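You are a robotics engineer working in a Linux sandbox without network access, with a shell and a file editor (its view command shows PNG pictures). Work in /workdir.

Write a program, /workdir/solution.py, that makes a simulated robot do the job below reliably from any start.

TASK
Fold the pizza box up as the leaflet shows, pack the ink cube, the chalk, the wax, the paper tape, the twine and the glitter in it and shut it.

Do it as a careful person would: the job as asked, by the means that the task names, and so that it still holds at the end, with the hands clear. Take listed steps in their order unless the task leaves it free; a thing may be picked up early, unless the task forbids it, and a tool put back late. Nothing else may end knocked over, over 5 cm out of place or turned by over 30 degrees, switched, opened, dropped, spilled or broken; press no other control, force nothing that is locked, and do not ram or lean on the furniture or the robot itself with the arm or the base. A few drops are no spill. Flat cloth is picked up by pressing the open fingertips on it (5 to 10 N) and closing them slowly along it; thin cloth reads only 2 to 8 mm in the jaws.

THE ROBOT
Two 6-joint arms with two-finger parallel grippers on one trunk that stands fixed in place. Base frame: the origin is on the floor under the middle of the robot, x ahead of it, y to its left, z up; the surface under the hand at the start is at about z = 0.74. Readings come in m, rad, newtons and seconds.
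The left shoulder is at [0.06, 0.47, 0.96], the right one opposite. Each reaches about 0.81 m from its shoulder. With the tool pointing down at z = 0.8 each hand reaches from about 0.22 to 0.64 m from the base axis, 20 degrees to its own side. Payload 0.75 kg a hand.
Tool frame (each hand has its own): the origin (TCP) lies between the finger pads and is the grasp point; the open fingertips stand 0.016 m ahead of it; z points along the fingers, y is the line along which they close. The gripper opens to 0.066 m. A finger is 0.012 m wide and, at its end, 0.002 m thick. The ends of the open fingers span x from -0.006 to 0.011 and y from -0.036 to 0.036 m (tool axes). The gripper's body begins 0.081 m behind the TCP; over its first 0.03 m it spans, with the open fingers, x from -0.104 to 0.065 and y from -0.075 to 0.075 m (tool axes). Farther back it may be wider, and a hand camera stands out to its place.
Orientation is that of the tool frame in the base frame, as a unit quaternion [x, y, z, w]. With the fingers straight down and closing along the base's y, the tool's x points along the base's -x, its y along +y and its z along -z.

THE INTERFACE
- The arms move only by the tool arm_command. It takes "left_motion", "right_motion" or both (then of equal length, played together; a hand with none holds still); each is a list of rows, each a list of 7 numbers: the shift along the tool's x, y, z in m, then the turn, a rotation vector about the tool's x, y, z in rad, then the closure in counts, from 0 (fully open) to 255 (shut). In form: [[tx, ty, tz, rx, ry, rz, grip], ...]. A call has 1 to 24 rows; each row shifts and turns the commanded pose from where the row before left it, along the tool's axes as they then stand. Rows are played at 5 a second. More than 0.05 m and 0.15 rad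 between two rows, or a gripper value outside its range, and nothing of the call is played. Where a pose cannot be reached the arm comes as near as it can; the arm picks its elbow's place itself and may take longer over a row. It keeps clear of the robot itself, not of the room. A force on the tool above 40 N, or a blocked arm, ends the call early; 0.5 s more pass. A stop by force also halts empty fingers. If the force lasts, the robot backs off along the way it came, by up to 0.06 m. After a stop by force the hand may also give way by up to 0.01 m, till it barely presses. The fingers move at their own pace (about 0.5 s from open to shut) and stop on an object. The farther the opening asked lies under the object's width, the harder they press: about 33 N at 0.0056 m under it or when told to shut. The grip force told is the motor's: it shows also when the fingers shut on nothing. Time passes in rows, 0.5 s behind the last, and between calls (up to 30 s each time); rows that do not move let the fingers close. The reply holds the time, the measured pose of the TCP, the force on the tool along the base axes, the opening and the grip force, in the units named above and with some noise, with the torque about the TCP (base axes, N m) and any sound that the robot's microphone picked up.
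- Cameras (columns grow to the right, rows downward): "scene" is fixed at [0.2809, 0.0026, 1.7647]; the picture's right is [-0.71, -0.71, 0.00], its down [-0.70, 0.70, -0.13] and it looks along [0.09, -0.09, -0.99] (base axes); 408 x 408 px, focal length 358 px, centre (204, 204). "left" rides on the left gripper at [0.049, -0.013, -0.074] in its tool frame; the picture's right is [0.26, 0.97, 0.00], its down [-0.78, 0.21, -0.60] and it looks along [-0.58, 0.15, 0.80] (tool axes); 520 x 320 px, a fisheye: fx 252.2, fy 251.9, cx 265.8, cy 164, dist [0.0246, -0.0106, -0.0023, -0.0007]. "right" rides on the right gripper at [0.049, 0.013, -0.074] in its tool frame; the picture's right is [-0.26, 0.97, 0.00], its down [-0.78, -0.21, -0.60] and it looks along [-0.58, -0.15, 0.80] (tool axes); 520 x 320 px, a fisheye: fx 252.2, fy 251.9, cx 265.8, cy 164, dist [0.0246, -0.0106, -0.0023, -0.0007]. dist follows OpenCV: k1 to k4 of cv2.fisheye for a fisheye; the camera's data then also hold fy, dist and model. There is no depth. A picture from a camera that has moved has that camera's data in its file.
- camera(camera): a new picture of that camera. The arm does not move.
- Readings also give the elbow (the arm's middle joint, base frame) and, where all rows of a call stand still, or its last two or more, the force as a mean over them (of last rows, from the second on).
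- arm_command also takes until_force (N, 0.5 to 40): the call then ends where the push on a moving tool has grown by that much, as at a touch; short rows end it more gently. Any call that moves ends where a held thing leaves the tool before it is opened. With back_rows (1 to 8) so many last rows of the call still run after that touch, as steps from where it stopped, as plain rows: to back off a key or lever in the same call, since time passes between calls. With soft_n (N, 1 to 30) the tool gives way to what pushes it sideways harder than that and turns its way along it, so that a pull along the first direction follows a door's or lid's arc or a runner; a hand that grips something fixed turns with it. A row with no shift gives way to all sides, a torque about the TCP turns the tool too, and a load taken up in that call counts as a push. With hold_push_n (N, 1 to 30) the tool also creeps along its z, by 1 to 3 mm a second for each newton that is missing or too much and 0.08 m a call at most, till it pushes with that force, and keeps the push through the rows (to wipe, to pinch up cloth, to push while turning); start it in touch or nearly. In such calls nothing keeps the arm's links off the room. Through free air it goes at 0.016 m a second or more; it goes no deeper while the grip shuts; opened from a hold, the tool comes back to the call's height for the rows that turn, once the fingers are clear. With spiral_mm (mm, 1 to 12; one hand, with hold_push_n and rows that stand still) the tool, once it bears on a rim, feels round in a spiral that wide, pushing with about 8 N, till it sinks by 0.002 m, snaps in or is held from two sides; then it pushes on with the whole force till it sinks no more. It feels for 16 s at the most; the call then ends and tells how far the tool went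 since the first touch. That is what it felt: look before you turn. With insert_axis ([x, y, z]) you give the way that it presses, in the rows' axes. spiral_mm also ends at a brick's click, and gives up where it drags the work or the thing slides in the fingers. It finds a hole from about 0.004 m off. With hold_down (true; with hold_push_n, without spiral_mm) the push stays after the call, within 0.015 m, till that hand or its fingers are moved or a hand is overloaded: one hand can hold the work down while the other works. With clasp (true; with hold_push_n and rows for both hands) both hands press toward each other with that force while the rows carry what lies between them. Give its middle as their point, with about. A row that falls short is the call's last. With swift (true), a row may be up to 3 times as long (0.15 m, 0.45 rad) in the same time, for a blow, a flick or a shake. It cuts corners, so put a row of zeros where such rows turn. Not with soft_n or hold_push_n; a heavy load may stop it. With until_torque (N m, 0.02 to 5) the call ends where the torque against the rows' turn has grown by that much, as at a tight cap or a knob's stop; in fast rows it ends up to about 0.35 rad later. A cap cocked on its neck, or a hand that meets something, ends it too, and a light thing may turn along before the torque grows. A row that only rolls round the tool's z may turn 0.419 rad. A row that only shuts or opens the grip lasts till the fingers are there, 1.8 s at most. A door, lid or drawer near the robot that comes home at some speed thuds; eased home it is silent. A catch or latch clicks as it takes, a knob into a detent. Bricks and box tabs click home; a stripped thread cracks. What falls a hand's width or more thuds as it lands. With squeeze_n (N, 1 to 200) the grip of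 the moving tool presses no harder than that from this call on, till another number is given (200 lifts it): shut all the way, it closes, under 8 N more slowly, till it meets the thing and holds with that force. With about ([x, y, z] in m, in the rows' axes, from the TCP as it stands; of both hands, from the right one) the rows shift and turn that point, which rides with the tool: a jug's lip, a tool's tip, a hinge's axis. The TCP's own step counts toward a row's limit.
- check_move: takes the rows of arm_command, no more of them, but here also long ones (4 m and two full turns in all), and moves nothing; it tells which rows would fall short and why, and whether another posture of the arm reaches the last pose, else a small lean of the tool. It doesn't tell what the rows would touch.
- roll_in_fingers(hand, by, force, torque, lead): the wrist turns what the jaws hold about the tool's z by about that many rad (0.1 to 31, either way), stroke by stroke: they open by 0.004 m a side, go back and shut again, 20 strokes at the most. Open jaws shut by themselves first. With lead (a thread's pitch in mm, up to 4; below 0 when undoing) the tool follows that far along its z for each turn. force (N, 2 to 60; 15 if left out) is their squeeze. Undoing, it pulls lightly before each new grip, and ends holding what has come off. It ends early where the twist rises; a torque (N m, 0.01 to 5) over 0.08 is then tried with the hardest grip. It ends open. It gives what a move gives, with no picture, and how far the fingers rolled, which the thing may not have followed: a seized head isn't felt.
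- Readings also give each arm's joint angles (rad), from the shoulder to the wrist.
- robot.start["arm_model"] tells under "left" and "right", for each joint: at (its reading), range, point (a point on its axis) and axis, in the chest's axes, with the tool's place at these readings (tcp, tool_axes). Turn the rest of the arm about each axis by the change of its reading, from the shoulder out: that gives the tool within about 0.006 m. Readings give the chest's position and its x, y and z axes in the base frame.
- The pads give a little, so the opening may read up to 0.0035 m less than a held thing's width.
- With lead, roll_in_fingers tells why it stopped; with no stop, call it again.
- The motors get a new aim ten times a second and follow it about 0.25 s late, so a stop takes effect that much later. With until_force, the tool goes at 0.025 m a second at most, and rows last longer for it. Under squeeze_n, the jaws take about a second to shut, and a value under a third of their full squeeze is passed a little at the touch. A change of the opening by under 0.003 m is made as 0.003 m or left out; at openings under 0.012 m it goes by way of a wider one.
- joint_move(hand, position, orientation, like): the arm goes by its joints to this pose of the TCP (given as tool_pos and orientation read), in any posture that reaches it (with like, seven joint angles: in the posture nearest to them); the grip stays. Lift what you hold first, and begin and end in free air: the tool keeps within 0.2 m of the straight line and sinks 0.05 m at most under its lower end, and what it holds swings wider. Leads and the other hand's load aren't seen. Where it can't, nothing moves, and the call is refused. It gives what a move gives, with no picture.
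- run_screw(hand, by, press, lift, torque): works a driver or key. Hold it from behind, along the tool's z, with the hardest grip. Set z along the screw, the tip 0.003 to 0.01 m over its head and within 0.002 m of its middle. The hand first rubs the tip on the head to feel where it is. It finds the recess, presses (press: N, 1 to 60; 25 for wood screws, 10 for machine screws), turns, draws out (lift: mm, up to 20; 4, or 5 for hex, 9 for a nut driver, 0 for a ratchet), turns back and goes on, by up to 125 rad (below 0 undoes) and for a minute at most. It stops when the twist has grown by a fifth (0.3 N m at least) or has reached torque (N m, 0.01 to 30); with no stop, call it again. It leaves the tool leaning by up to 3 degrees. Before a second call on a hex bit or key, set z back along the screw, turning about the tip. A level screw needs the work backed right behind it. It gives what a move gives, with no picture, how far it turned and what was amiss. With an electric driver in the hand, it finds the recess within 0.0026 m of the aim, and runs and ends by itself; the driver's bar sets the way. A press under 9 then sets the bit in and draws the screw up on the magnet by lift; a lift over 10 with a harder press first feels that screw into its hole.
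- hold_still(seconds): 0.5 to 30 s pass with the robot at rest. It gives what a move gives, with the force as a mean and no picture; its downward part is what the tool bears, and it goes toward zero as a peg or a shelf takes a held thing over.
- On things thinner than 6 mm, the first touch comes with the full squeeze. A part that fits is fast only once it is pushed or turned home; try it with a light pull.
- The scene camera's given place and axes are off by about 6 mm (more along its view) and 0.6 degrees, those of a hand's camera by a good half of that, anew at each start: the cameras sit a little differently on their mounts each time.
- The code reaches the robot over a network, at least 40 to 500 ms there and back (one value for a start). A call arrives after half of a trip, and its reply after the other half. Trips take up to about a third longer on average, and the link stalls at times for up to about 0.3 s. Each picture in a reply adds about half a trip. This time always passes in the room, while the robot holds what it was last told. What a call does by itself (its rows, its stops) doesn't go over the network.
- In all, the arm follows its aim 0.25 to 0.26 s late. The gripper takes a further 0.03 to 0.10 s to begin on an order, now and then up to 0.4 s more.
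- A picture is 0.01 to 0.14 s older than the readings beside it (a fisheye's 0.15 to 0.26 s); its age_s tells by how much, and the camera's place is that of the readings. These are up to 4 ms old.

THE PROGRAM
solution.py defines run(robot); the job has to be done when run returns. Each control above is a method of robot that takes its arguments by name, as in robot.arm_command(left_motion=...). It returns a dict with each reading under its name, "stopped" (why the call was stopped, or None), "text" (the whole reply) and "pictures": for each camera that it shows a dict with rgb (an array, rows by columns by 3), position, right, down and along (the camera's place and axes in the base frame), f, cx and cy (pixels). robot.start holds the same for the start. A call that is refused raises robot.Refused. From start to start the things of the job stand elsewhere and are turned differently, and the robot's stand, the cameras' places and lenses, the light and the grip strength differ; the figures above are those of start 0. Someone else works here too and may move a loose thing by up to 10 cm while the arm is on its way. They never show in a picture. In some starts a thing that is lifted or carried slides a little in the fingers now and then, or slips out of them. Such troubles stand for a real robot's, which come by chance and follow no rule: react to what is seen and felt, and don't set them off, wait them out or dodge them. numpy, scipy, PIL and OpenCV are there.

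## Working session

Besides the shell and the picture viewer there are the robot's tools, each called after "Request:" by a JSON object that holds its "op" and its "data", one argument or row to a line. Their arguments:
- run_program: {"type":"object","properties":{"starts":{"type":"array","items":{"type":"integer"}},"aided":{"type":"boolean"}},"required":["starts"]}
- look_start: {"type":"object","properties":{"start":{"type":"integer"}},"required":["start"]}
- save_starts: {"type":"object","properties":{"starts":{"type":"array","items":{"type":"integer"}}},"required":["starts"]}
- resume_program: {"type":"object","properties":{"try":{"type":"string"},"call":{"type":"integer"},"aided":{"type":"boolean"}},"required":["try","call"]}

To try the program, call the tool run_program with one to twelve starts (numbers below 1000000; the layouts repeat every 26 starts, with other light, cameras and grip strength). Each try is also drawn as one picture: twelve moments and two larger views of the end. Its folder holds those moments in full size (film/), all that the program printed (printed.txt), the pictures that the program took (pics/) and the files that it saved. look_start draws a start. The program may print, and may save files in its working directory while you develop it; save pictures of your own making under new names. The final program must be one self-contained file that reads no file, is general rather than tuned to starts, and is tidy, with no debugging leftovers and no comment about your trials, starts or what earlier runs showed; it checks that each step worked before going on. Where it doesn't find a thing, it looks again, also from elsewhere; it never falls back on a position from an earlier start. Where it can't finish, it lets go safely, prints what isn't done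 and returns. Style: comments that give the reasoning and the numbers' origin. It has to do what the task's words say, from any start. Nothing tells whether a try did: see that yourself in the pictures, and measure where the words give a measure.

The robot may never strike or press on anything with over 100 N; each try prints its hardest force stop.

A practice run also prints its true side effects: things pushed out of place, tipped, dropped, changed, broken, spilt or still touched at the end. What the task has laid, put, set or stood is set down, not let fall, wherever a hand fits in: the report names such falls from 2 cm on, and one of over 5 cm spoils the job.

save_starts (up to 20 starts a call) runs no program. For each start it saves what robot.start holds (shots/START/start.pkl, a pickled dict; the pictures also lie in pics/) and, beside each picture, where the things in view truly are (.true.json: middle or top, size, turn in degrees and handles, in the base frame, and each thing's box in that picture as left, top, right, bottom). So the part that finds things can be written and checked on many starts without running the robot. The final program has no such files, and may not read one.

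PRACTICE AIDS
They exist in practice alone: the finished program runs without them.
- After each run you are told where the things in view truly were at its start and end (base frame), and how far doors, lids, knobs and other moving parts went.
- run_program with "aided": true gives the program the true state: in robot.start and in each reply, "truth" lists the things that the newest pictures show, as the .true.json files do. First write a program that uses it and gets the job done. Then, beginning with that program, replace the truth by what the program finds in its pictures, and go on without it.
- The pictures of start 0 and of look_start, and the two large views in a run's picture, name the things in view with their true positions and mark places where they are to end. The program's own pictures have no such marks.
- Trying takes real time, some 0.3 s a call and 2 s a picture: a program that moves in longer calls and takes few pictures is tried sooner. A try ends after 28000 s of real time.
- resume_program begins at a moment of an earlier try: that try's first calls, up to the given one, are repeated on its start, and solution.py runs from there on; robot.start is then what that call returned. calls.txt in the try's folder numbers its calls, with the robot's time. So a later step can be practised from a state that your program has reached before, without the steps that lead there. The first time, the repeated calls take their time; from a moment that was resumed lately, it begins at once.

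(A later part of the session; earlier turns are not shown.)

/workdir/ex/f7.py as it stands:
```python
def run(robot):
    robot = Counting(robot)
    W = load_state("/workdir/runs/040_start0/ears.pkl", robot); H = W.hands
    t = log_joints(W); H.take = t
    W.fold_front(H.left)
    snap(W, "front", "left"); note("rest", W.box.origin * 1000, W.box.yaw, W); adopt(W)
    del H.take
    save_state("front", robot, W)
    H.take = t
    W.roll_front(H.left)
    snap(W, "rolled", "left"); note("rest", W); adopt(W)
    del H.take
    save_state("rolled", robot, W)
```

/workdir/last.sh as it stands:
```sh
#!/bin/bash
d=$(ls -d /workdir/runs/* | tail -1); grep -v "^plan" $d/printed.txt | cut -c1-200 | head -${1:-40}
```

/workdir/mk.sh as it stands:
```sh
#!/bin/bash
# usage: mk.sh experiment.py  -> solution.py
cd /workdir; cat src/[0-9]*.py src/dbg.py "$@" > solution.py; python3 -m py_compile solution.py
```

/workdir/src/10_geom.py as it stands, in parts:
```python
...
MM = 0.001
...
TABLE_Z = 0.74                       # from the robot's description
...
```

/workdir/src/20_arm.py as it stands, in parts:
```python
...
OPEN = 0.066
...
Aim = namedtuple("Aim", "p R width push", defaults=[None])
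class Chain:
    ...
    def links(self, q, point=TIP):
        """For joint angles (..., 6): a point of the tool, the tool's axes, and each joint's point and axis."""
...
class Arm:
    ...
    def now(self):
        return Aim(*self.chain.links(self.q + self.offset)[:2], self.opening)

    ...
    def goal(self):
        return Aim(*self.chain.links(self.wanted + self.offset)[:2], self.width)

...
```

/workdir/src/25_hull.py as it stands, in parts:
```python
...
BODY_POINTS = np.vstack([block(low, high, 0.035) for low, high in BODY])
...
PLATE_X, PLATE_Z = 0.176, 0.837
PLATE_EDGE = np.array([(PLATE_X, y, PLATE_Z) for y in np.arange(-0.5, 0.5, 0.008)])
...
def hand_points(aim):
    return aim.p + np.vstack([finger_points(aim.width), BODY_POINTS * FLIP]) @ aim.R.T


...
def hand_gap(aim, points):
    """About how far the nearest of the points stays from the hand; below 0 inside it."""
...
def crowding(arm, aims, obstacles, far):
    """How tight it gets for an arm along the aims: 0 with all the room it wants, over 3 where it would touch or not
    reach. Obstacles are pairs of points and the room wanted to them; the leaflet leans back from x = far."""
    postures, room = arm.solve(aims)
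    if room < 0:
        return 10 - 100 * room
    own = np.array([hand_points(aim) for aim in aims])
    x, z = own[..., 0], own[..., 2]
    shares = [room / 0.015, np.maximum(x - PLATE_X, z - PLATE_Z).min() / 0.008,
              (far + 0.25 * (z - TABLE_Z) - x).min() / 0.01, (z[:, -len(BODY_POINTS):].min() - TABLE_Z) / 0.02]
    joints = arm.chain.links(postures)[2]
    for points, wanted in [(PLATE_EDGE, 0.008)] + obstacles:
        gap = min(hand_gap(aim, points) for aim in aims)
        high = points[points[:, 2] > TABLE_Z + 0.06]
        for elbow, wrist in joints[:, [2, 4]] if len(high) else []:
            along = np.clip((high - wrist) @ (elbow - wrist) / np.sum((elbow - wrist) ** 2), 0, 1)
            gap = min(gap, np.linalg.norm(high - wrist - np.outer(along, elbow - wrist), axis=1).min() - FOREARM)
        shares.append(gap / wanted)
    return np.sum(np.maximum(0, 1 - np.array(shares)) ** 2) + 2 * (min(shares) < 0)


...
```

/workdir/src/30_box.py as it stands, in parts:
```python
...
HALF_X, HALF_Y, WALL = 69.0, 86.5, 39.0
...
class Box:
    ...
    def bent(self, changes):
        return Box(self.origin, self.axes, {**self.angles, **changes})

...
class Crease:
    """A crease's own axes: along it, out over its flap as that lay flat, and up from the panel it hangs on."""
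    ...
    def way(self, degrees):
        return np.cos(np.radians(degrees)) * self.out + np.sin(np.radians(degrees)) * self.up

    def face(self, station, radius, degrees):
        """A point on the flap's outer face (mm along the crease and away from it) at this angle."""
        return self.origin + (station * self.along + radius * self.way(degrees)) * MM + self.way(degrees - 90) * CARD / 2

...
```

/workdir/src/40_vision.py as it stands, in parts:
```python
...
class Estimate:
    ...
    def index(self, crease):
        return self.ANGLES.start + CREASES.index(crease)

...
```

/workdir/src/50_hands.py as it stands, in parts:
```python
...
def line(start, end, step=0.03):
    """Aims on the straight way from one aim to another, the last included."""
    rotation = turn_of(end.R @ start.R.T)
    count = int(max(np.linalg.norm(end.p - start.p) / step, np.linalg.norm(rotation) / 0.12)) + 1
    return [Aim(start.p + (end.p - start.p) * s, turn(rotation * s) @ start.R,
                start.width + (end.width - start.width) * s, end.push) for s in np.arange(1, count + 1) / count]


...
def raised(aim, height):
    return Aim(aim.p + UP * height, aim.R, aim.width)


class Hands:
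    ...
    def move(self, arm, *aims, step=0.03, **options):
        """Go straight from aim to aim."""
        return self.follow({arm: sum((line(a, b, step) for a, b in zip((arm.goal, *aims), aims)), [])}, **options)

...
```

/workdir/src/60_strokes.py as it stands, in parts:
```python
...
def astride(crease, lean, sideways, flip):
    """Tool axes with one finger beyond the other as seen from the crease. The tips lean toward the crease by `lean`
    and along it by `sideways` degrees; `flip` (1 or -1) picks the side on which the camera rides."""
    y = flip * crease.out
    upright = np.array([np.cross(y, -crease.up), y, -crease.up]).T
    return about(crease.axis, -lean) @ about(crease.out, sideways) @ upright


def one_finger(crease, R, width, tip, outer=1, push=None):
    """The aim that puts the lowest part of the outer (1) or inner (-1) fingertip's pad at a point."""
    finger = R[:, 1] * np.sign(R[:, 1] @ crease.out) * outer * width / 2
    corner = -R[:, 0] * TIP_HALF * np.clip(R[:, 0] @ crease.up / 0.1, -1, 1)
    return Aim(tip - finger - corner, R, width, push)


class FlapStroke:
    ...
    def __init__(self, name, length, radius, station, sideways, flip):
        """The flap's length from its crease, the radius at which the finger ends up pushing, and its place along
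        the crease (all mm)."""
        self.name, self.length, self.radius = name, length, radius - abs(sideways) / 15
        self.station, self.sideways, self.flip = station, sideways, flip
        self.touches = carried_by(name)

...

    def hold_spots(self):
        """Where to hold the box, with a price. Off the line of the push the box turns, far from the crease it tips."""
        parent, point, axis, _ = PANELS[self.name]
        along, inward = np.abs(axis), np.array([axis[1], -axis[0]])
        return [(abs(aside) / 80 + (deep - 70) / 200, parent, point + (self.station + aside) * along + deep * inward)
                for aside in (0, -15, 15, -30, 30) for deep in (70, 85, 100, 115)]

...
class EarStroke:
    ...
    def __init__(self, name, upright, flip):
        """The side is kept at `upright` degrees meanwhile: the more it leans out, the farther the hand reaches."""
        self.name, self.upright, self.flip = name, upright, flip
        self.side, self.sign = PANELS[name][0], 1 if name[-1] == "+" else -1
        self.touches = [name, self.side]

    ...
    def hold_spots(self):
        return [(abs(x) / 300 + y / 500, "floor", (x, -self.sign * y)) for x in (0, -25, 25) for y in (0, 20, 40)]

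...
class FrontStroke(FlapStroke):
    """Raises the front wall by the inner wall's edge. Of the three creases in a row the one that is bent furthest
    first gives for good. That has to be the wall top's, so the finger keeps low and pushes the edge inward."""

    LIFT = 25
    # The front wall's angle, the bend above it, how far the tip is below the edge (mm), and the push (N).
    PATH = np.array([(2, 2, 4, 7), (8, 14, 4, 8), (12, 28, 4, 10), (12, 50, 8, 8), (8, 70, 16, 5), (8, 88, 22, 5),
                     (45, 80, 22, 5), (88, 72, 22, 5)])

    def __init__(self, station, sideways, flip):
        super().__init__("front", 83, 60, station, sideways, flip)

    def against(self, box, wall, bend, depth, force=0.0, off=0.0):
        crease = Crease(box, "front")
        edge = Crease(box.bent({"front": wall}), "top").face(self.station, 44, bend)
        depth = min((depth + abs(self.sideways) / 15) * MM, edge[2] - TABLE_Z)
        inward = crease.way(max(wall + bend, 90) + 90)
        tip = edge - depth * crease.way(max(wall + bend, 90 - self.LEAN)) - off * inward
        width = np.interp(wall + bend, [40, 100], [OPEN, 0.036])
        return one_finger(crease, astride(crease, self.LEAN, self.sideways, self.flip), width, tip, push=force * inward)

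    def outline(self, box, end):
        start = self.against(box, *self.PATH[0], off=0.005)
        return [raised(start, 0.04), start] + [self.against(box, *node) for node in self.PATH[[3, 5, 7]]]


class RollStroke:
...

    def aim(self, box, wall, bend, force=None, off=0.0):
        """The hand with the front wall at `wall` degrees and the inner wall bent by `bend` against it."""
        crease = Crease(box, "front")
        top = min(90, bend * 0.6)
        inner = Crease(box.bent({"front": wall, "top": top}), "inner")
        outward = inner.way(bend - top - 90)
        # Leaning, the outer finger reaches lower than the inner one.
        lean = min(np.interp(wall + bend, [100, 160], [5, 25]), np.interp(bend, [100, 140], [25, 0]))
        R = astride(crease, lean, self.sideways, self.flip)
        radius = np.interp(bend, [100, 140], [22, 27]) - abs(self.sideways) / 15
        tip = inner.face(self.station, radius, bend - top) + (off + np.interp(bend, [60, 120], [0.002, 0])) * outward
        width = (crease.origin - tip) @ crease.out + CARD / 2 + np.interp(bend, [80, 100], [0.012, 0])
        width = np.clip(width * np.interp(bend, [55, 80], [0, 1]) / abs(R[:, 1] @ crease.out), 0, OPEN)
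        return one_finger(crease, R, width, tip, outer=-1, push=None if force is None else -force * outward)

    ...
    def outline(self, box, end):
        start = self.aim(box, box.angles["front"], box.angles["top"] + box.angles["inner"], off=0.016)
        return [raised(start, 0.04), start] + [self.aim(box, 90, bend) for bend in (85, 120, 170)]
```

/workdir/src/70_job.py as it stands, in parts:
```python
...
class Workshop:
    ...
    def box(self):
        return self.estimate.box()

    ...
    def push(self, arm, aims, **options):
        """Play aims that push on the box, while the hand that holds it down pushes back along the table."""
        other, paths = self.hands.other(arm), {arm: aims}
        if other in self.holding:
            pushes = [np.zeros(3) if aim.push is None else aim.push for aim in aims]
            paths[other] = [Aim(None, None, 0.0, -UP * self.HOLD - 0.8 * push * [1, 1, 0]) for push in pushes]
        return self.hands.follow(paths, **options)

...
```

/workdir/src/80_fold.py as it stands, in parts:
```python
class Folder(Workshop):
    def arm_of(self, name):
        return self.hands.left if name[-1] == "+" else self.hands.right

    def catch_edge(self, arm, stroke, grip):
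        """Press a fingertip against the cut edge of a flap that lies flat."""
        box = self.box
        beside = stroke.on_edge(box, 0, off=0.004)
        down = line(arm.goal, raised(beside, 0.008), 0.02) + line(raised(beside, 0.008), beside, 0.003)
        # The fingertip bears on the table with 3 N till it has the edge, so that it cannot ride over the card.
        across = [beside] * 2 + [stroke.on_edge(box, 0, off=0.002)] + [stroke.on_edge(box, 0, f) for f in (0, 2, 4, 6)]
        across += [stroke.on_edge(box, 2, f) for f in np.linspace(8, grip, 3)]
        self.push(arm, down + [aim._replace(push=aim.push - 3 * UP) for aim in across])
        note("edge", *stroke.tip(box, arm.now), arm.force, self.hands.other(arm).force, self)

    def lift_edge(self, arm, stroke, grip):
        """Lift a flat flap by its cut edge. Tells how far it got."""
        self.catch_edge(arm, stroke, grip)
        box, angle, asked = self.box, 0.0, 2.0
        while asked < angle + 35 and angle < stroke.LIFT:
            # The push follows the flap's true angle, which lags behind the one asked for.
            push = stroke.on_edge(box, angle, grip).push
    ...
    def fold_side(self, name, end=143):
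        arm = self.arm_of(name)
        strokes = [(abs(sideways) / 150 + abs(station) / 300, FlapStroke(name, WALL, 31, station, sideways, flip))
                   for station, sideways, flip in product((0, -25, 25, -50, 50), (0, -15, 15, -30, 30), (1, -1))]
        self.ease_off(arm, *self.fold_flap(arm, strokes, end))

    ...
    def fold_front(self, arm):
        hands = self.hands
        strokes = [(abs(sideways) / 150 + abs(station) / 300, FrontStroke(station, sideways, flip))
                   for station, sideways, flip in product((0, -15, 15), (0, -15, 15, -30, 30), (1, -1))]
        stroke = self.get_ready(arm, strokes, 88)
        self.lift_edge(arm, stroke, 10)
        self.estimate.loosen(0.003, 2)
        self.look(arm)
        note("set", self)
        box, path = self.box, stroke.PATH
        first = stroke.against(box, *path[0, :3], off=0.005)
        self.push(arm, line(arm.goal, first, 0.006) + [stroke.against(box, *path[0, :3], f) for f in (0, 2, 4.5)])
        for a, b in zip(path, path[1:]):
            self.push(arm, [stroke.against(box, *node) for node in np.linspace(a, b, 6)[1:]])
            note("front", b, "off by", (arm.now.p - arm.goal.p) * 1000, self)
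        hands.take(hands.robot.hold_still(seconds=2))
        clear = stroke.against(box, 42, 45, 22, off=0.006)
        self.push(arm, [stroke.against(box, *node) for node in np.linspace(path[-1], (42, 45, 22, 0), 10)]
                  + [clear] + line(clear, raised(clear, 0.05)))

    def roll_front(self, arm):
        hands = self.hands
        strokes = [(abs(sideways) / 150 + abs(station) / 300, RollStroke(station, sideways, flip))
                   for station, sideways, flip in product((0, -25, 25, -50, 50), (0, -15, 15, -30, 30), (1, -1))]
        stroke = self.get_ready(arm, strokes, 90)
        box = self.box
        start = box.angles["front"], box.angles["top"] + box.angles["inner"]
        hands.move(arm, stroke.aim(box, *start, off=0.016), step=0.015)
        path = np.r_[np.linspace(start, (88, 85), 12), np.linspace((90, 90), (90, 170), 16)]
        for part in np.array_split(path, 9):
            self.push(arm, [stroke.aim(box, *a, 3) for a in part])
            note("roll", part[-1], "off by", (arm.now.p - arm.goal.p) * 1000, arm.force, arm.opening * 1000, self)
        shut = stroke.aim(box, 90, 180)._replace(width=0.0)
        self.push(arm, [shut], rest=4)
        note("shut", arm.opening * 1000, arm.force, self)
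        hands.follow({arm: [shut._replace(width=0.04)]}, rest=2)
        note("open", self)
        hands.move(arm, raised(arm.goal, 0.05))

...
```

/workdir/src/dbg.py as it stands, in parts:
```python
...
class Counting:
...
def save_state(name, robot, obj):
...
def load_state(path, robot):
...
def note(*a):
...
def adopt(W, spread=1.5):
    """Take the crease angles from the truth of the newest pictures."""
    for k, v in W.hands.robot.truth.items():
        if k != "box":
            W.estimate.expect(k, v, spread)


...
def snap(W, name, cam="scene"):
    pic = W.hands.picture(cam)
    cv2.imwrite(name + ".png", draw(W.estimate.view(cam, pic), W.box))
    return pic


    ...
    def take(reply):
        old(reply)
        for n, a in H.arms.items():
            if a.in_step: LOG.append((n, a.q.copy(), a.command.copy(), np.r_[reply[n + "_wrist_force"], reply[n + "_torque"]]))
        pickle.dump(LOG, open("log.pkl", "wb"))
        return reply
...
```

Request:
{"op": "resume_program", "data": {
  "try": "040_start0",
  "call": 138,
  "aided": true
}}

```text
start 0: the program crashed; ended at 456 s after 41 calls; force stops 0; side effects: kit box is still touched; picture: runs/046_start0/film.png
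truly, at the start (base frame, m): pizza box middle [0.36, -0.014, 0.741], turned -94.0 degrees; ink cube middle [0.562, 0.249, 0.757], turned 103.0 degrees; pizza box inside top [0.361, -0.014, 0.743], turned -94.0 degrees; chalk middle [0.491, 0.226, 0.757], turned 108.0 degrees; wax middle [0.42, 0.203, 0.757], turned 113.0 degrees; paper tape middle [0.436, -0.245, 0.757], turned 116.0 degrees; twine middle [0.372, -0.283, 0.757], turned 121.0 degrees; glitter middle [0.307, -0.321, 0.757], turned 126.0 degrees; pizza box right side middle [0.353, -0.12, 0.741], turned to 0.0 degrees (shut 90.0, open 0.0); pizza box right back ear middle [0.441, -0.125, 0.741], turned to 0.0 degrees (shut 90.0, open 0.0); second narrow board middle [0.372, -0.283, 0.744], turned 121.0 degrees; pizza box right front ear middle [0.263, -0.114, 0.741], turned to 0.0 degrees (shut 90.0, open 0.0); pizza box right lid wing middle [0.528, -0.121, 0.741], turned to 0.0 degrees (shut 90.0, open 0.0); pizza box back wall middle [0.448, -0.02, 0.741], turned to -0.0 degrees (shut 90.0, open 0.0); pizza box left side middle [0.366, 0.092, 0.741], turned to 0.0 degrees (shut 90.0, open 0.0); pizza box left front ear middle [0.277, 0.097, 0.741], turned to 0.0 degrees (shut 90.0, open 0.0)
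truly, at the end (base frame, m): pizza box middle [0.391, -0.02, 0.741], turned -94.0 degrees; ink cube middle [0.562, 0.249, 0.757], turned 103.0 degrees; pizza box inside top [0.393, -0.02, 0.743], turned -94.0 degrees; chalk middle [0.491, 0.226, 0.757], turned 108.0 degrees; wax middle [0.42, 0.203, 0.757], turned 113.0 degrees; paper tape middle [0.436, -0.245, 0.757], turned 116.0 degrees; glitter middle [0.307, -0.321, 0.757], turned 126.0 degrees; pizza box inner wall middle [0.269, -0.012, 0.763], turned to 0.1 degrees (shut 90.0, open 0.0); pizza box wall top middle [0.281, -0.012, 0.745], turned to 55.5 degrees (shut 90.0, open 0.0); pizza box right back ear middle [0.454, -0.093, 0.764], turned to 85.7 degrees (shut 90.0, open 0.0); pizza box right side middle [0.385, -0.11, 0.761], turned to 79.8 degrees (shut 90.0, open 0.0); pizza box back wall middle [0.48, -0.026, 0.741], turned to 0.2 degrees (shut 90.0, open 0.0); pizza box front wall middle [0.302, -0.014, 0.742], turned to 0.5 degrees (shut 90.0, open 0.0); pizza box left front ear middle [0.329, 0.05, 0.765], turned to 86.4 degrees (shut 90.0, open 0.0); pizza box right front ear middle [0.319, -0.081, 0.765], turned to 85.9 degrees (shut 90.0, open 0.0); pizza box left back ear middle [0.463, 0.043, 0.764], turned to 85.9 degrees (shut 90.0, open 0.0)
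truly, parts that move: pizza box right side turns from 90 (shut) to 0 (open) degrees: 0 at the start, 0 to 79.9 on the way, 79.8 at the end; pizza box right back ear turns from 90 (shut) to 0 (open) degrees: 0 at the start, 0 to 85.8 on the way, 85.7 at the end; pizza box right front ear turns from 90 (shut) to 0 (open) degrees: 0 at the start, 0 to 86 on the way, 85.9 at the end; pizza box right lid wing turns from 90 (shut) to 0 (open) degrees: 0 at the start, 0 to 0 on the way, 0 at the end; pizza box back wall turns from 90 (shut) to 0 (open) degrees: -0 at the start, -0 to 0.2 on the way, 0.2 at the end; pizza box left side turns from 90 (shut) to 0 (open) degrees: 0 at the start, 0 to 81 on the way, 80.8 at the end; pizza box left front ear turns from 90 (shut) to 0 (open) degrees: 0 at the start, 0 to 86.5 on the way, 86.4 at the end; pizza box left back ear turns from 90 (shut) to 0 (open) degrees: 86 at the start, 85.9 to 86 on the way, 85.9 at the end
 15, 'sideways': 15, 'flip': 1, 'touches': ['front', 'top', 'inner']} (np.int64(1), np.int64(-15))
[147] edge 1.2 83.9 [-8.4 -1.8 -4.8] [16.7 11.  17.5] | T: fe+=86 side-=80 fe-=86 be-=86 [391. -18.  -4.   0.]
[157] set | T: fe+=86 side-=80 fe-=86 be-=86 [390. -20.  -4.   0.]
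[159] front [ 8 14  4  8] off by [-1.5 -4.7  0. ] | T: front=6 top=5 inner=4 fe+=86 side-=80 fe-=86 be-=86 [391. -20.  -4.   0.]
[160] front [12 28  4 10] off by [ 2.3 -6.4  7.2] | T: front=10 top=24 inner=14 fe+=86 side-=80 fe-=86 be-=86 [390. -21.  -4.   0.]
[161] front [12 50  8  8] off by [12.9 -5.1  8.9] | T: front=13 top=57 inner=13 fe+=86 side-=80 fe-=86 be-=86 [390. -21.  -4.   0.]
[162] front [ 8 70 16  5] off by [ 5.6 -4.7  7.1] | T: front=6 top=72 inner=12 fe+=86 side-=80 fe-=86 be-=86 [390. -21.  -4.   0.]
[163] front [ 8 88 22  5] off by [ 8.2 -4.7  7.4] | T: front=2 top=100 inner=10 fe+=86 side-=80 fe-=86 be-=86 [390. -21.  -4.   0.]
[164] front [45 80 22  5] off by [ 1.  -0.4 -2.9] | T: front=11 top=107 inner=8 fe+=86 side-=80 fe-=86 be-=86 [390. -21.  -4.   0.]
[165] front [88 72 22  5] off by [  2.    8.3 -11.6] | T: top=56 side+=81 fe+=86 side-=80 fe-=86 be-=86 [390. -21.  -4.   0.]
[168] rest [388.4 -20.7 742.5] -4.4 | T: top=56 fe+=86 side-=80 fe-=86 be-=86 [390. -21.  -4.   0.]
checkpoint front call 168
plan front 2.03 {'station': 50, 'sideways': 0, 'flip': -1} (20, -20)
   !! call 179 left hand out of reach, approached as far as the arm can : row 3 (row 3: the arm would meet the robot's body; short by 0.004 m and 0.0 rad)
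Traceback (most recent call last):
  File "solution.py", line 1413, in run
    W.roll_front(H.left)
    ~~~~~~~~~~~~^^^^^^^^
  File "solution.py", line 1240, in roll_front
    hands.move(arm, stroke.aim(box, *start, off=0.016), step=0.015)
    ~~~~~~~~~~^^^^^^^^^^^^^^^^^^^^^^^^^^^^^^^^^^^^^^^^^^^^^^^^^^^^^
  File "solution.py", line 801, in move
    return self.follow({arm: sum((line(a, b, step) for a, b in zip((arm.goal, *aims), aims)), [])}, **options)
           ~~~~~~~~~~~^^^^^^^^^^^^^^^^^^^^^^^^^^^^^^^^^^^^^^^^^^^^^^^^^^^^^^^^^^^^^^^^^^^^^^^^^^^^^^^^^^^^^^^^
  File "solution.py", line 796, in follow
    raise Failed(f"the move was stopped: {reply['stopped'] or 'out of reach'}")
devsol.Failed: the move was stopped: out of reach
```

```bash
cd /workdir && python3 - <<'E'
s=open('src/60_strokes.py').read()
a=s.index("    # The front wall's angle, the bend above it"); b=s.index("    def __init__(self, station, sideways, flip):\n        super()")
s=s[:a]+'''    # The front wall's angle, the bend above it, how far the tip is below the edge (mm), and the push (N).
    BREAK = np.array([(2, 2, 4, 7), (8, 14, 4, 8), (12, 28, 4, 9), (12, 55, 7, 6)])
    # Then the finger takes a deeper hold and follows the wall's own arc. With a bend over 90 only the top would give.
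    RAISE = np.array([(2, 35, 20, 3), (16, 58, 20, 4), (45, 60, 20, 4), (88, 60, 20, 4)])

'''+s[b:]
s=s.replace('''        start = self.against(box, *self.PATH[0], off=0.005)
        return [raised(start, 0.04), start] + [self.against(box, *node) for node in self.PATH[[3, 5, 7]]]''','''        start = self.against(box, *self.BREAK[0], off=0.005)
        return [raised(start, 0.04), start] + [self.against(box, *node) for node in self.RAISE[1:]]''')
open('src/60_strokes.py','w').write(s)
s=open('src/80_fold.py').read()
a=s.index('        box, path = self.box, stroke.PATH'); b=s.index('    def roll_front')
s=s[:a]+'''        box = self.box
        for path, rest in ((stroke.BREAK, (2, 28, 7)), (stroke.RAISE, (42, 32, 20))):
            first = stroke.against(box, *path[0, :3], off=0.006)
            ramp = [stroke.against(box, *path[0, :3], path[0, 3] * share) for share in (0, 0.3, 0.6)]
            self.push(arm, line(arm.goal, first, 0.006) + ramp)
            for a, b in zip(path, path[1:]):
                self.push(arm, [stroke.against(box, *node) for node in np.linspace(a, b, 8)[1:]])
                note("front", b, "off by", (arm.now.p - arm.goal.p) * 1000, self)
            hands.take(hands.robot.hold_still(seconds=2))
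            clear = stroke.against(box, *rest, off=0.006)
            self.push(arm, [stroke.against(box, *node) for node in np.linspace(path[-1], (*rest, 0), 10)] + [clear])
            note("eased", self)
        hands.move(arm, raised(clear, 0.05))

'''+s[b:]
open('src/80_fold.py','w').write(s)
s=open('src/25_hull.py').read()
s=s.replace('''    x, z = own[..., 0], own[..., 2]
    shares = [room / 0.015, np.maximum(x - PLATE_X, z - PLATE_Z).min() / 0.008,
              (far + 0.25 * (z - TABLE_Z) - x).min() / 0.01, (z[:, -len(BODY_POINTS):].min() - TABLE_Z) / 0.02]
    joints = arm.chain.links(postures)[2]
''','''    x, z = own[..., 0], own[..., 2]
    # The robot keeps clear of itself by its readings, which put the hand a centimetre or so from where it is.
    read = [Aim(p, R, aim.width) for p, R, aim in zip(*arm.chain.links(postures - arm.offset)[:2], aims)]
    plate = min(min(hand_gap(aim, PLATE_EDGE), np.max(hand_points(aim)[:, ::2] - [PLATE_X, PLATE_Z], 1).min())
                for aim in read)
    shares = [room / 0.015, plate / 0.008,
              (far + 0.25 * (z - TABLE_Z) - x).min() / 0.01, (z[:, -len(BODY_POINTS):].min() - TABLE_Z) / 0.02]
    joints = arm.chain.links(postures)[2]
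''').replace("in [(PLATE_EDGE, 0.008)] + obstacles:","in obstacles:")
open('src/25_hull.py','w').write(s)
E
./mk.sh ex/f7.py
```

```text
(no output)
```

Request:
{"op": "resume_program", "data": {
  "try": "040_start0",
  "call": 138,
  "aided": true
}}

```text
start 0: the program ran to its end; ended at 501 s after 57 calls; force stops 0; side effects: kit box is still touched; picture: runs/047_start0/film.png
truly, at the start (base frame, m): pizza box middle [0.36, -0.014, 0.741], turned -94.0 degrees; ink cube middle [0.562, 0.249, 0.757], turned 103.0 degrees; pizza box inside top [0.361, -0.014, 0.743], turned -94.0 degrees; chalk middle [0.491, 0.226, 0.757], turned 108.0 degrees; wax middle [0.42, 0.203, 0.757], turned 113.0 degrees; paper tape middle [0.436, -0.245, 0.757], turned 116.0 degrees; twine middle [0.372, -0.283, 0.757], turned 121.0 degrees; glitter middle [0.307, -0.321, 0.757], turned 126.0 degrees; pizza box right side middle [0.353, -0.12, 0.741], turned to 0.0 degrees (shut 90.0, open 0.0); pizza box right back ear middle [0.441, -0.125, 0.741], turned to 0.0 degrees (shut 90.0, open 0.0); second narrow board middle [0.372, -0.283, 0.744], turned 121.0 degrees; pizza box right front ear middle [0.263, -0.114, 0.741], turned to 0.0 degrees (shut 90.0, open 0.0); pizza box right lid wing middle [0.528, -0.121, 0.741], turned to 0.0 degrees (shut 90.0, open 0.0); pizza box back wall middle [0.448, -0.02, 0.741], turned to -0.0 degrees (shut 90.0, open 0.0); pizza box left side middle [0.366, 0.092, 0.741], turned to 0.0 degrees (shut 90.0, open 0.0); pizza box left front ear middle [0.277, 0.097, 0.741], turned to 0.0 degrees (shut 90.0, open 0.0)
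truly, at the end (base frame, m): pizza box middle [0.389, -0.022, 0.741], turned -94.0 degrees; ink cube middle [0.562, 0.249, 0.757], turned 103.0 degrees; pizza box inside top [0.391, -0.022, 0.743], turned -94.0 degrees; chalk middle [0.491, 0.226, 0.757], turned 108.0 degrees; wax middle [0.42, 0.203, 0.757], turned 113.0 degrees; paper tape middle [0.436, -0.245, 0.757], turned 116.0 degrees; twine middle [0.372, -0.283, 0.757], turned 121.0 degrees; glitter middle [0.307, -0.321, 0.757], turned 126.0 degrees; pizza box inner wall middle [0.312, -0.016, 0.789], turned to 63.7 degrees (shut 90.0, open 0.0); pizza box wall top middle [0.296, -0.015, 0.776], turned to 31.6 degrees (shut 90.0, open 0.0); pizza box front wall middle [0.308, -0.016, 0.757], turned to 52.3 degrees (shut 90.0, open 0.0); pizza box right side middle [0.383, -0.111, 0.761], turned to 80.0 degrees (shut 90.0, open 0.0); pizza box back wall middle [0.478, -0.028, 0.741], turned to 0.3 degrees (shut 90.0, open 0.0); pizza box left front ear middle [0.327, 0.049, 0.764], turned to 86.6 degrees (shut 90.0, open 0.0); pizza box right front ear middle [0.317, -0.082, 0.765], turned to 86.1 degrees (shut 90.0, open 0.0); pizza box left back ear middle [0.461, 0.041, 0.764], turned to 85.8 degrees (shut 90.0, open 0.0)
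truly, parts that move: pizza box right side turns from 90 (shut) to 0 (open) degrees: 0 at the start, 0 to 87.1 on the way, 80 at the end; pizza box right back ear turns from 90 (shut) to 0 (open) degrees: 0 at the start, 0 to 85.8 on the way, 85.6 at the end; pizza box right front ear turns from 90 (shut) to 0 (open) degrees: 0 at the start, 0 to 102 on the way, 86.1 at the end; pizza box right lid wing turns from 90 (shut) to 0 (open) degrees: 0 at the start, 0 to 0 on the way, -0 at the end; pizza box back wall turns from 90 (shut) to 0 (open) degrees: -0 at the start, -0 to 0.3 on the way, 0.3 at the end; pizza box left side turns from 90 (shut) to 0 (open) degrees: 0 at the start, 0 to 81 on the way, 80.7 at the end; pizza box left front ear turns from 90 (shut) to 0 (open) degrees: 0 at the start, 0 to 104.4 on the way, 86.6 at the end; pizza box left back ear turns from 90 (shut) to 0 (open) degrees: 86 at the start, 85.8 to 86 on the way, 85.8 at the end
1.  -4.   0.]
[163] eased | T: front=2 top=26 inner=3 fe+=86 side-=80 fe-=86 be-=86 [390. -21.  -4.   0.]
[165] front [16 58 20  4] off by [ 1.  -4.9  1.9] | T: front=17 top=48 inner=10 fe+=86 side-=80 fe-=86 be-=86 [390. -21.  -4.   0.]
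[166] front [45 60 20  4] off by [ 1.4 -4.7  3.3] | T: front=49 top=48 inner=9 fe+=86 side-=80 fe-=86 be-=86 [390. -21.  -4.   0.]
[167] front [88 60 20  4] off by [-0.7 -3.9  1.3] | T: front=88 top=53 inner=10 fe+=93 side-=80 fe-=94 be-=86 [390. -21.  -4.   0.]
[169] eased | T: front=48 top=29 inner=3 fe+=87 side-=80 fe-=86 be-=86 [390. -20.  -4.   0.]
[171] rest [388.4 -20.8 742.5] -4.5 | T: front=48 top=29 inner=3 fe+=87 side-=80 fe-=86 be-=86 [390. -20.  -4.   0.]
checkpoint front call 171
plan front 0.73 {'station': 25, 'sideways': 15, 'flip': -1} (20, -20)
[183] roll [58.5 46.6] off by [ 6.8 -0.3  3.8] [-1.1  0.8 -4.3] 0.0 | T: front=68 top=32 inner=4 fe+=86 side-=80 fe-=86 be-=86 [390. -21.  -4.   0.]
[184] roll [69.6 61. ] off by [-0.1  1.4 -0.3] [  3.8 -10.7  -2.2] 3.8 | T: front=79 top=35 inner=4 fe+=87 side-=80 fe-=87 be-=86 [389. -21.  -4.   0.]
[185] roll [80.6 75.4] off by [ 1.   2.6 -1.4] [ 0.2 -1.5  9.6] 26.6 | T: front=89 top=51 inner=9 fe+=95 side-=79 fe-=96 be-=86 [389. -21.  -4.   0.]
[186] roll [90. 90.] off by [-2.6  2.7 -0.4] [-7.7 12.8 13.9] 37.6 | T: front=92 top=53 inner=34 fe+=104 side-=80 fe-=102 be-=86 [389. -21.  -4.   0.]
[187] roll [ 90. 106.] off by [-2.3  0.4  5. ] [-7.1 14.5 17.3] 32.0 | T: front=92 top=52 inner=40 fe+=104 side-=81 fe-=102 be-=86 [389. -22.  -4.   0.]
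[188] roll [ 90. 122.] off by [-1.6 -1.6  8.5] [-5.2 11.1 18.4] 28.8 | T: front=92 top=44 inner=64 fe+=101 side-=81 fe-=99 be-=86 [389. -22.  -4.   0.]
[189] roll [ 90. 138.] off by [-1.6 -2.5  5.1] [-2.1  5.7 11. ] 26.4 | T: front=91 top=50 inner=85 fe+=94 side-=84 fe-=94 be-=86 [389. -22.  -4.   0.]
[190] roll [ 90. 154.] off by [-1.8 -2.   4.6] [ 5.3 -3.7  9.4] 21.6 | T: front=88 top=53 inner=99 fe+=89 side-=85 fe-=89 be-=86 [389. -22.  -4.   0.]
[191] roll [ 90. 170.] off by [-0.8 -1.8  3.8] [ 5.6 -3.4  7.7] 15.2 | T: front=89 top=56 inner=109 fe+=89 side-=86 fe-=89 be-=86 [389. -22.  -4.   0.]
[192] shut 8.0 [  7.2 -11.5  -4.1] | T: front=91 top=60 inner=120 fe+=90 side-=87 fe-=90 be-=86 [389. -22.  -4.   0.]
[193] open | T: front=87 top=47 inner=100 fe+=89 side-=87 fe-=89 be-=86 [389. -22.  -4.   0.]
[195] rest | T: front=52 top=32 inner=64 fe+=87 side-=80 fe-=86 be-=86 [389. -22.  -4.   0.]
checkpoint rolled call 195
```

```bash
cd /workdir && python3 - <<'E'
s=open('src/60_strokes.py').read()
s=s.replace("(12, 28, 4, 9), (12, 55, 7, 6)])","(12, 28, 4, 9), (12, 72, 9, 6)])")
s=s.replace("[(2, 35, 20, 3), (16, 58, 20, 4), (45, 60, 20, 4), (88, 60, 20, 4)]","[(2, 42, 22, 3), (16, 70, 22, 4), (45, 72, 22, 4), (80, 72, 22, 4)]")
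a=s.index("    def aim(self, box, wall, bend, force=None"); b=s.index("    def hold_spots(self):\n        return [(abs(y - self.station)")
s=s[:a]+'''    # The front wall's angle, the bend above it, the outer pad's gap to the wall (mm), and the push (N) across the
    # inner wall and along it. The wall stays back at first: upright it would jam the ears under the wall top.
    PATH = np.array([(62, 78, 12, 5, 2), (66, 105, 6, 5, 1), (74, 110, 0, 4, 0), (87, 115, 0, 4, 0), (88, 140, 0, 3, 0),
                     (89, 172, 0, 0, 0)])

    def aim(self, box, wall, bend, gap=12.0, across=0.0, along=0.0, off=0.0):
        """The hand with the front wall at `wall` degrees and the inner wall bent by `bend` against it."""
        crease = Crease(box, "front")
        top = np.interp(bend, [0, 110, 140, 180], [0, 100, 105, 90])
        inner = Crease(box.bent({"front": wall, "top": top}), "inner")
        outward = inner.way(bend - top - 90)
        # Leaning, the outer finger reaches lower than the inner one.
        lean = np.interp(wall + bend, [100, 150, 200, 235], [5, 25, 25, 0])
        R = astride(crease, lean, self.sideways, self.flip)
        radius = np.interp(bend, [110, 150], [22, 27]) - abs(self.sideways) / 15
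        tip = inner.face(self.station, radius, bend - top) + (off + np.interp(bend, [60, 120], [0.002, 0])) * outward
        # The outer pad meets the wall at its upper corner or with its tip.
        corner, across_jaws, normal = crease.face(self.station, WALL, wall) - tip, self.flip * R[:, 1], crease.way(wall - 90)
        width = max(corner @ across_jaws, corner @ normal / (across_jaws @ normal)) + gap * MM
        width = np.clip(width * np.interp(wall + bend, [115, 145], [0, 1]), 0, OPEN)
        return one_finger(crease, R, width, tip, outer=-1, push=-across * outward - along * inner.way(bend - top))

'''+s[b:]
s=s.replace("[self.aim(box, 90, bend) for bend in (85, 120, 170)]","[self.aim(box, *node) for node in self.PATH[[0, 3, 5]]]")
open('src/60_strokes.py','w').write(s)
s=open('src/80_fold.py').read()
s=s.replace("((stroke.BREAK, (2, 28, 7)), (stroke.RAISE, (42, 32, 20)))","((stroke.BREAK, (2, 36, 9)), (stroke.RAISE, (42, 38, 22)))")
a=s.index("        path = np.r_[np.linspace(start, (88, 85), 12)"); b=s.index("        shut = stroke.aim")
s=s[:a]+'''        path = np.vstack([(*start, 12, 0, 0), stroke.PATH])
        for a, b in zip(path, path[1:]):
            for part in np.array_split(np.linspace(a, b, 9)[1:], 2):
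                self.push(arm, [stroke.aim(box, *node) for node in part])
                note("roll", part[-1], "off by", (arm.now.p - arm.goal.p) * 1000, arm.force, arm.opening * 1000, self)
'''+s[b:]
s=s.replace("stroke.aim(box, 90, 180)._replace","stroke.aim(box, 90, 180, 0)._replace")
open('src/80_fold.py','w').write(s)
E
./mk.sh ex/f7.py
```

```text
(no output)
```

Request:
{"op": "resume_program", "data": {
  "try": "040_start0",
  "call": 138,
  "aided": true
}}

```text
start 0: the program crashed; ended at 500 s after 54 calls; force stops 1, the hardest at 40 N; side effects: kit box front is still touched; kit box inner is still touched; picture: runs/048_start0/film.png
truly, at the start (base frame, m): pizza box middle [0.36, -0.014, 0.741], turned -94.0 degrees; ink cube middle [0.562, 0.249, 0.757], turned 103.0 degrees; pizza box inside top [0.361, -0.014, 0.743], turned -94.0 degrees; chalk middle [0.491, 0.226, 0.757], turned 108.0 degrees; wax middle [0.42, 0.203, 0.757], turned 113.0 degrees; paper tape middle [0.436, -0.245, 0.757], turned 116.0 degrees; twine middle [0.372, -0.283, 0.757], turned 121.0 degrees; glitter middle [0.307, -0.321, 0.757], turned 126.0 degrees; pizza box right side middle [0.353, -0.12, 0.741], turned to 0.0 degrees (shut 90.0, open 0.0); pizza box right back ear middle [0.441, -0.125, 0.741], turned to 0.0 degrees (shut 90.0, open 0.0); second narrow board middle [0.372, -0.283, 0.744], turned 121.0 degrees; pizza box right front ear middle [0.263, -0.114, 0.741], turned to 0.0 degrees (shut 90.0, open 0.0); pizza box right lid wing middle [0.528, -0.121, 0.741], turned to 0.0 degrees (shut 90.0, open 0.0); pizza box back wall middle [0.448, -0.02, 0.741], turned to -0.0 degrees (shut 90.0, open 0.0); pizza box left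 side middle [0.366, 0.092, 0.741], turned to 0.0 degrees (shut 90.0, open 0.0); pizza box left front ear middle [0.277, 0.097, 0.741], turned to 0.0 degrees (shut 90.0, open 0.0)
truly, at the end (base frame, m): pizza box middle [0.391, -0.023, 0.741], turned -95.0 degrees; ink cube middle [0.562, 0.249, 0.757], turned 103.0 degrees; pizza box inside top [0.392, -0.023, 0.743], turned -95.0 degrees; chalk middle [0.491, 0.226, 0.757], turned 108.0 degrees; wax middle [0.42, 0.203, 0.757], turned 113.0 degrees; glitter middle [0.307, -0.321, 0.757], turned 126.0 degrees; pizza box wall top middle [0.318, -0.017, 0.78], turned to 96.5 degrees (shut 90.0, open 0.0); pizza box inner wall middle [0.34, -0.018, 0.779], turned to 8.2 degrees (shut 90.0, open 0.0); pizza box front wall middle [0.318, -0.017, 0.761], turned to 78.7 degrees (shut 90.0, open 0.0); pizza box right back ear middle [0.453, -0.092, 0.76], turned to 85.6 degrees (shut 90.0, open 0.0); pizza box right side middle [0.383, -0.108, 0.761], turned to 92.0 degrees (shut 90.0, open 0.0); pizza box left front ear middle [0.342, 0.046, 0.76], turned to 118.0 degrees (shut 90.0, open 0.0); pizza box right front ear middle [0.332, -0.083, 0.76], turned to 120.9 degrees (shut 90.0, open 0.0); pizza box back wall middle [0.479, -0.03, 0.742], turned to 0.1 degrees (shut 90.0, open 0.0); pizza box left side middle [0.398, 0.063, 0.761], turned to 91.8 degrees (shut 90.0, open 0.0); pizza box left back ear middle [0.463, 0.035, 0.76], turned to 85.8 degrees (shut 90.0, open 0.0)
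truly, parts that move: pizza box right side turns from 90 (shut) to 0 (open) degrees: 0 at the start, 0 to 92.4 on the way, 92 at the end; pizza box right back ear turns from 90 (shut) to 0 (open) degrees: 0 at the start, 0 to 85.8 on the way, 85.6 at the end; pizza box right front ear turns from 90 (shut) to 0 (open) degrees: 0 at the start, 0 to 126.2 on the way, 120.9 at the end; pizza box right lid wing turns from 90 (shut) to 0 (open) degrees: 0 at the start, 0 to 0 on the way, -0 at the end; pizza box back wall turns from 90 (shut) to 0 (open) degrees: -0 at the start, -0 to 0.2 on the way, 0.1 at the end; pizza box left side turns from 90 (shut) to 0 (open) degrees: 0 at the start, 0 to 92.4 on the way, 91.8 at the end; pizza box left front ear turns from 90 (shut) to 0 (open) degrees: 0 at the start, 0 to 123.7 on the way, 118 at the end; pizza box left back ear turns from 90 (shut) to 0 (open) degrees: 86 at the start, 85.8 to 86 on the way, 85.8 at the end
T: front=55 top=83 inner=6 fe+=87 be+=86 side-=80 fe-=86 be-=86 [390. -21.  -4.   0.]
[185] roll [64.  91.5  9.   5.   1.5] off by [-4.3  3.6 -5.3] [-4.1  9.4 11.4] 38.4 | T: front=61 top=93 inner=7 side+=81 fe+=95 side-=80 fe-=97 be-=86 [390. -21.  -5.   0.]
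[186] roll [ 66. 105.   6.   5.   1.] off by [-0.5  3.2 -0.9] [-3.5  8.3 13.8] 36.0 | T: front=72 top=94 inner=8 side+=85 fe+=111 side-=85 fe-=114 be-=86 [390. -21.  -5.   0.]
[187] roll [ 70.  107.5   3.    4.5   0.5] off by [ 0.5  2.8 -1.5] [-3.9  8.4 13. ] 33.6 | T: front=79 top=96 inner=8 side+=90 fe+=121 side-=91 fe-=123 be-=86 [389. -21.  -5.   0.]
[188] roll [ 74. 110.   0.   4.   0.] off by [-0.2  2.7  0.7] [-5.3 14.1 15.5] 28.4 | T: front=80 top=96 inner=8 side+=92 fe+=123 side-=92 fe-=126 be-=86 [389. -21.  -5.   0.]
[189] roll [ 80.5 112.5   0.    4.    0. ] off by [-2.8  0.9  4.1] [-10.3  18.7  20.6] 28.4 | T: front=80 top=96 inner=7 side+=92 fe+=123 side-=92 fe-=126 be-=86 [390. -22.  -5.   0.]
[190] roll [ 87. 115.   0.   4.   0.] off by [-5.1 -1.9  7. ] [-8.9 16.2 22.4] 31.8 | T: front=81 top=96 inner=7 side+=92 fe+=124 side-=92 fe-=126 be-=86 [390. -22.  -5.   0.]
[191] roll [ 87.5 127.5   0.    3.5   0. ] off by [-4.2 -2.  13.1] [-11.3  20.4  26.7] 29.2 | T: front=81 top=96 inner=7 side+=92 fe+=124 side-=92 fe-=126 be-=86 [390. -22.  -5.   0.]
   !! call 192 arm_command stopped: stopped in row 4 (left hand): the force on the tool passed its limit at 40 N (the readings are from after the stop); the commanded pose is now the measured one
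Traceback (most recent call last):
  File "solution.py", line 1429, in run
    W.roll_front(H.left)
    ~~~~~~~~~~~~^^^^^^^^
  File "solution.py", line 1259, in roll_front
    self.push(arm, [stroke.aim(box, *node) for node in part])
    ~~~~~~~~~^^^^^^^^^^^^^^^^^^^^^^^^^^^^^^^^^^^^^^^^^^^^^^^^
  File "solution.py", line 1078, in push
    return self.hands.follow(paths, **options)
           ~~~~~~~~~~~~~~~~~^^^^^^^^^^^^^^^^^^
  File "solution.py", line 800, in follow
    raise Failed(f"the move was stopped: {reply['stopped'] or 'out of reach'}")
devsol.Failed: the move was stopped: stopped in row 4 (left hand): the force on the tool passed its limit at 40 N (the readings are from after the stop); the commanded pose is now the measured one
```

```bash
cd /workdir && cat > ex/f8.py <<'E'
def run(robot):
    robot = Counting(robot)
    W = load_state("/workdir/runs/026_start0/cal.pkl", robot); H = W.hands
    for m, end in (("+", 153), ("-", 160)):
        W.fold_side("side" + m, end)
        arm = W.arm_of(m)
        snap(W, "side" + m, arm.name); note("rest", W); adopt(W)
    save_state("sides", robot, W)
E
./mk.sh ex/f8.py
```

```text
(no output)
```

Request:
{"op": "resume_program", "data": {
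  "try": "026_start0",
  "call": 25,
  "aided": true
}}

```text
start 0: the program crashed; ended at 193 s after 49 calls; force stops 1, the hardest at 40 N; side effects: kit box is still touched; kit box right side is still touched; picture: runs/049_start0/film.png
truly, at the start (base frame, m): pizza box middle [0.36, -0.014, 0.741], turned -94.0 degrees; ink cube middle [0.562, 0.249, 0.757], turned 103.0 degrees; pizza box inside top [0.361, -0.014, 0.743], turned -94.0 degrees; chalk middle [0.491, 0.226, 0.757], turned 108.0 degrees; wax middle [0.42, 0.203, 0.757], turned 113.0 degrees; paper tape middle [0.436, -0.245, 0.757], turned 116.0 degrees; twine middle [0.372, -0.283, 0.757], turned 121.0 degrees; glitter middle [0.307, -0.321, 0.757], turned 126.0 degrees; pizza box right side middle [0.353, -0.12, 0.741], turned to 0.0 degrees (shut 90.0, open 0.0); pizza box right back ear middle [0.441, -0.125, 0.741], turned to 0.0 degrees (shut 90.0, open 0.0); second narrow board middle [0.372, -0.283, 0.744], turned 121.0 degrees; pizza box right front ear middle [0.263, -0.114, 0.741], turned to 0.0 degrees (shut 90.0, open 0.0); pizza box right lid wing middle [0.528, -0.121, 0.741], turned to 0.0 degrees (shut 90.0, open 0.0); pizza box back wall middle [0.448, -0.02, 0.741], turned to -0.0 degrees (shut 90.0, open 0.0); pizza box left side middle [0.366, 0.092, 0.741], turned to 0.0 degrees (shut 90.0, open 0.0); pizza box left front ear middle [0.277, 0.097, 0.741], turned to 0.0 degrees (shut 90.0, open 0.0)
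truly, at the end (base frame, m): pizza box middle [0.372, -0.016, 0.741], turned -95.0 degrees; ink cube middle [0.562, 0.249, 0.757], turned 103.0 degrees; pizza box inside top [0.373, -0.016, 0.743], turned -95.0 degrees; chalk middle [0.491, 0.226, 0.757], turned 108.0 degrees; wax middle [0.42, 0.203, 0.757], turned 113.0 degrees; paper tape middle [0.436, -0.245, 0.757], turned 116.0 degrees; twine middle [0.372, -0.283, 0.757], turned 121.0 degrees; glitter middle [0.307, -0.321, 0.757], turned 126.0 degrees; pizza box right side middle [0.366, -0.086, 0.753], turned to 145.7 degrees (shut 90.0, open 0.0); pizza box left side middle [0.379, 0.071, 0.761], turned to 88.3 degrees (shut 90.0, open 0.0); pizza box back wall middle [0.46, -0.023, 0.741], turned to 0.1 degrees (shut 90.0, open 0.0); pizza box right front ear middle [0.279, -0.085, 0.762], turned to -27.7 degrees (shut 90.0, open 0.0); pizza box right back ear middle [0.451, -0.099, 0.761], turned to -27.6 degrees (shut 90.0, open 0.0); pizza box front wall middle [0.283, -0.009, 0.742], turned to 0.0 degrees (shut 90.0, open 0.0); pizza box left back ear middle [0.464, 0.077, 0.76], turned to -34.0 degrees (shut 90.0, open 0.0); pizza box wall top middle [0.26, -0.007, 0.742], turned to -0.0 degrees (shut 90.0, open 0.0)
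truly, parts that move: pizza box right side turns from 90 (shut) to 0 (open) degrees: 0 at the start, 0 to 145.8 on the way, 145.7 at the end; pizza box right back ear turns from 90 (shut) to 0 (open) degrees: 0 at the start, -27.6 to 0.1 on the way, -27.6 at the end; pizza box right front ear turns from 90 (shut) to 0 (open) degrees: 0 at the start, -27.7 to 0 on the way, -27.7 at the end; pizza box right lid wing turns from 90 (shut) to 0 (open) degrees: 0 at the start, 0 to 0 on the way, 0 at the end; pizza box back wall turns from 90 (shut) to 0 (open) degrees: -0 at the start, -0 to 0.2 on the way, 0.1 at the end; pizza box left side turns from 90 (shut) to 0 (open) degrees: 0 at the start, 0 to 157.7 on the way, 88.3 at the end; pizza box left front ear turns from 90 (shut) to 0 (open) degrees: 0 at the start, -69.2 to 0 on the way, -34 at the end; pizza box front wall turns from 90 (shut) to 0 (open) degrees: -0 at the start, -0 to -0 on the way, 0 at the end
 6.1 | T: side+=7 [364. -21.  -7.   0.]
[45] flap side+ asked 135.0 got 136.3 33.2 | T: side+=134 [366. -22.  -9.   0.]
[46] flap side+ asked 151.7 got 144.3 33.1 | T: side+=142 fe+=-13 be+=-13 [366. -22.  -9.   0.]
[47] flap side+ asked 160.3 got 150.8 33.4 | T: side+=149 fe+=-33 be+=-33 [366. -22.  -9.   0.]
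[50] rest | T: side+=88 fe+=-34 be+=-34 [366. -22.  -9.   0.]
plan side- 1.12 {'name': 'side-', 'length': 39.0, 'radius': 31.0, 'station': 0, 'sideways': 0, 'flip': 1, 'touches': ['side-', 'front ear-', 'back ear-']} (np.float64(0.0), np.float64(13.5))
[60] edge 2.3 35.1 [ -7.3 -20.8  -6.6] [ 4.9  8.  19.2] | T: side+=88 fe+=-34 be+=-34 [367. -21.  -7.   0.]
[70] set 7.4 | T: side+=88 be+=-34 side-=8 [369. -18.  -6.   0.]
[72] flap side- asked 140.0 got 139.7 35.3 | T: side+=88 be+=-34 side-=136 fe-=-2 be-=-2 [371. -16.  -5.   0.]
[73] flap side- asked 160.0 got 148.7 35.5 | T: side+=88 be+=-34 side-=145 fe-=-23 be-=-23 [371. -16.  -5.   0.]
   !! call 74 arm_command stopped: stopped in row 3 (right hand): the force on the tool passed its limit at 40 N (the readings are from after the stop) (hand on the other arm); the commanded pose is now the measured one
Traceback (most recent call last):
  File "solution.py", line 1424, in run
    W.fold_side("side" + m, end)
    ~~~~~~~~~~~^^^^^^^^^^^^^^^^^
  File "solution.py", line 1195, in fold_side
    self.ease_off(arm, *self.fold_flap(arm, strokes, end))
                        ~~~~~~~~~~~~~~^^^^^^^^^^^^^^^^^^^
  File "solution.py", line 1189, in fold_flap
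    return stroke, self.bend_flap(arm, stroke, end)
                   ~~~~~~~~~~~~~~^^^^^^^^^^^^^^^^^^
  File "solution.py", line 1166, in bend_flap
    self.push(arm, [stroke.behind(box, a, 5) for a in more])
    ~~~~~~~~~^^^^^^^^^^^^^^^^^^^^^^^^^^^^^^^^^^^^^^^^^^^^^^^
  File "solution.py", line 1078, in push
    return self.hands.follow(paths, **options)
           ~~~~~~~~~~~~~~~~~^^^^^^^^^^^^^^^^^^
  File "solution.py", line 800, in follow
    raise Failed(f"the move was stopped: {reply['stopped'] or 'out of reach'}")
devsol.Failed: the move was stopped: stopped in row 3 (right hand): the force on the tool passed its limit at 40 N (the readings are from after the stop) (hand on the other arm); the commanded pose is now the measured one
```

```bash
cd /workdir && ./last.sh 30
```

```text
[33] edge 4.0 34.9 [-2.8 19.7 -3.4] [  0.  -10.6  18.2] | T: side+=2 [363. -18.  -6.   0.]
[43] set 6.1 | T: side+=7 [364. -21.  -7.   0.]
[45] flap side+ asked 135.0 got 136.3 33.2 | T: side+=134 [366. -22.  -9.   0.]
[46] flap side+ asked 151.7 got 144.3 33.1 | T: side+=142 fe+=-13 be+=-13 [366. -22.  -9.   0.]
[47] flap side+ asked 160.3 got 150.8 33.4 | T: side+=149 fe+=-33 be+=-33 [366. -22.  -9.   0.]
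[50] rest | T: side+=88 fe+=-34 be+=-34 [366. -22.  -9.   0.]
[60] edge 2.3 35.1 [ -7.3 -20.8  -6.6] [ 4.9  8.  19.2] | T: side+=88 fe+=-34 be+=-34 [367. -21.  -7.   0.]
[70] set 7.4 | T: side+=88 be+=-34 side-=8 [369. -18.  -6.   0.]
[72] flap side- asked 140.0 got 139.7 35.3 | T: side+=88 be+=-34 side-=136 fe-=-2 be-=-2 [371. -16.  -5.   0.]
[73] flap side- asked 160.0 got 148.7 35.5 | T: side+=88 be+=-34 side-=145 fe-=-23 be-=-23 [371. -16.  -5.   0.]
   !! call 74 arm_command stopped: stopped in row 3 (right hand): the force on the tool passed its limit at 40 N (the readings are from after the stop) (hand on the other arm); the commanded pose is n
Traceback (most recent call last):
  File "solution.py", line 1424, in run
    W.fold_side("side" + m, end)
    ~~~~~~~~~~~^^^^^^^^^^^^^^^^^
  File "solution.py", line 1195, in fold_side
    self.ease_off(arm, *self.fold_flap(arm, strokes, end))
                        ~~~~~~~~~~~~~~^^^^^^^^^^^^^^^^^^^
  File "solution.py", line 1189, in fold_flap
    return stroke, self.bend_flap(arm, stroke, end)
                   ~~~~~~~~~~~~~~^^^^^^^^^^^^^^^^^^
  File "solution.py", line 1166, in bend_flap
    self.push(arm, [stroke.behind(box, a, 5) for a in more])
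    ~~~~~~~~~^^^^^^^^^^^^^^^^^^^^^^^^^^^^^^^^^^^^^^^^^^^^^^^
  File "solution.py", line 1078, in push
    return self.hands.follow(paths, **options)
```

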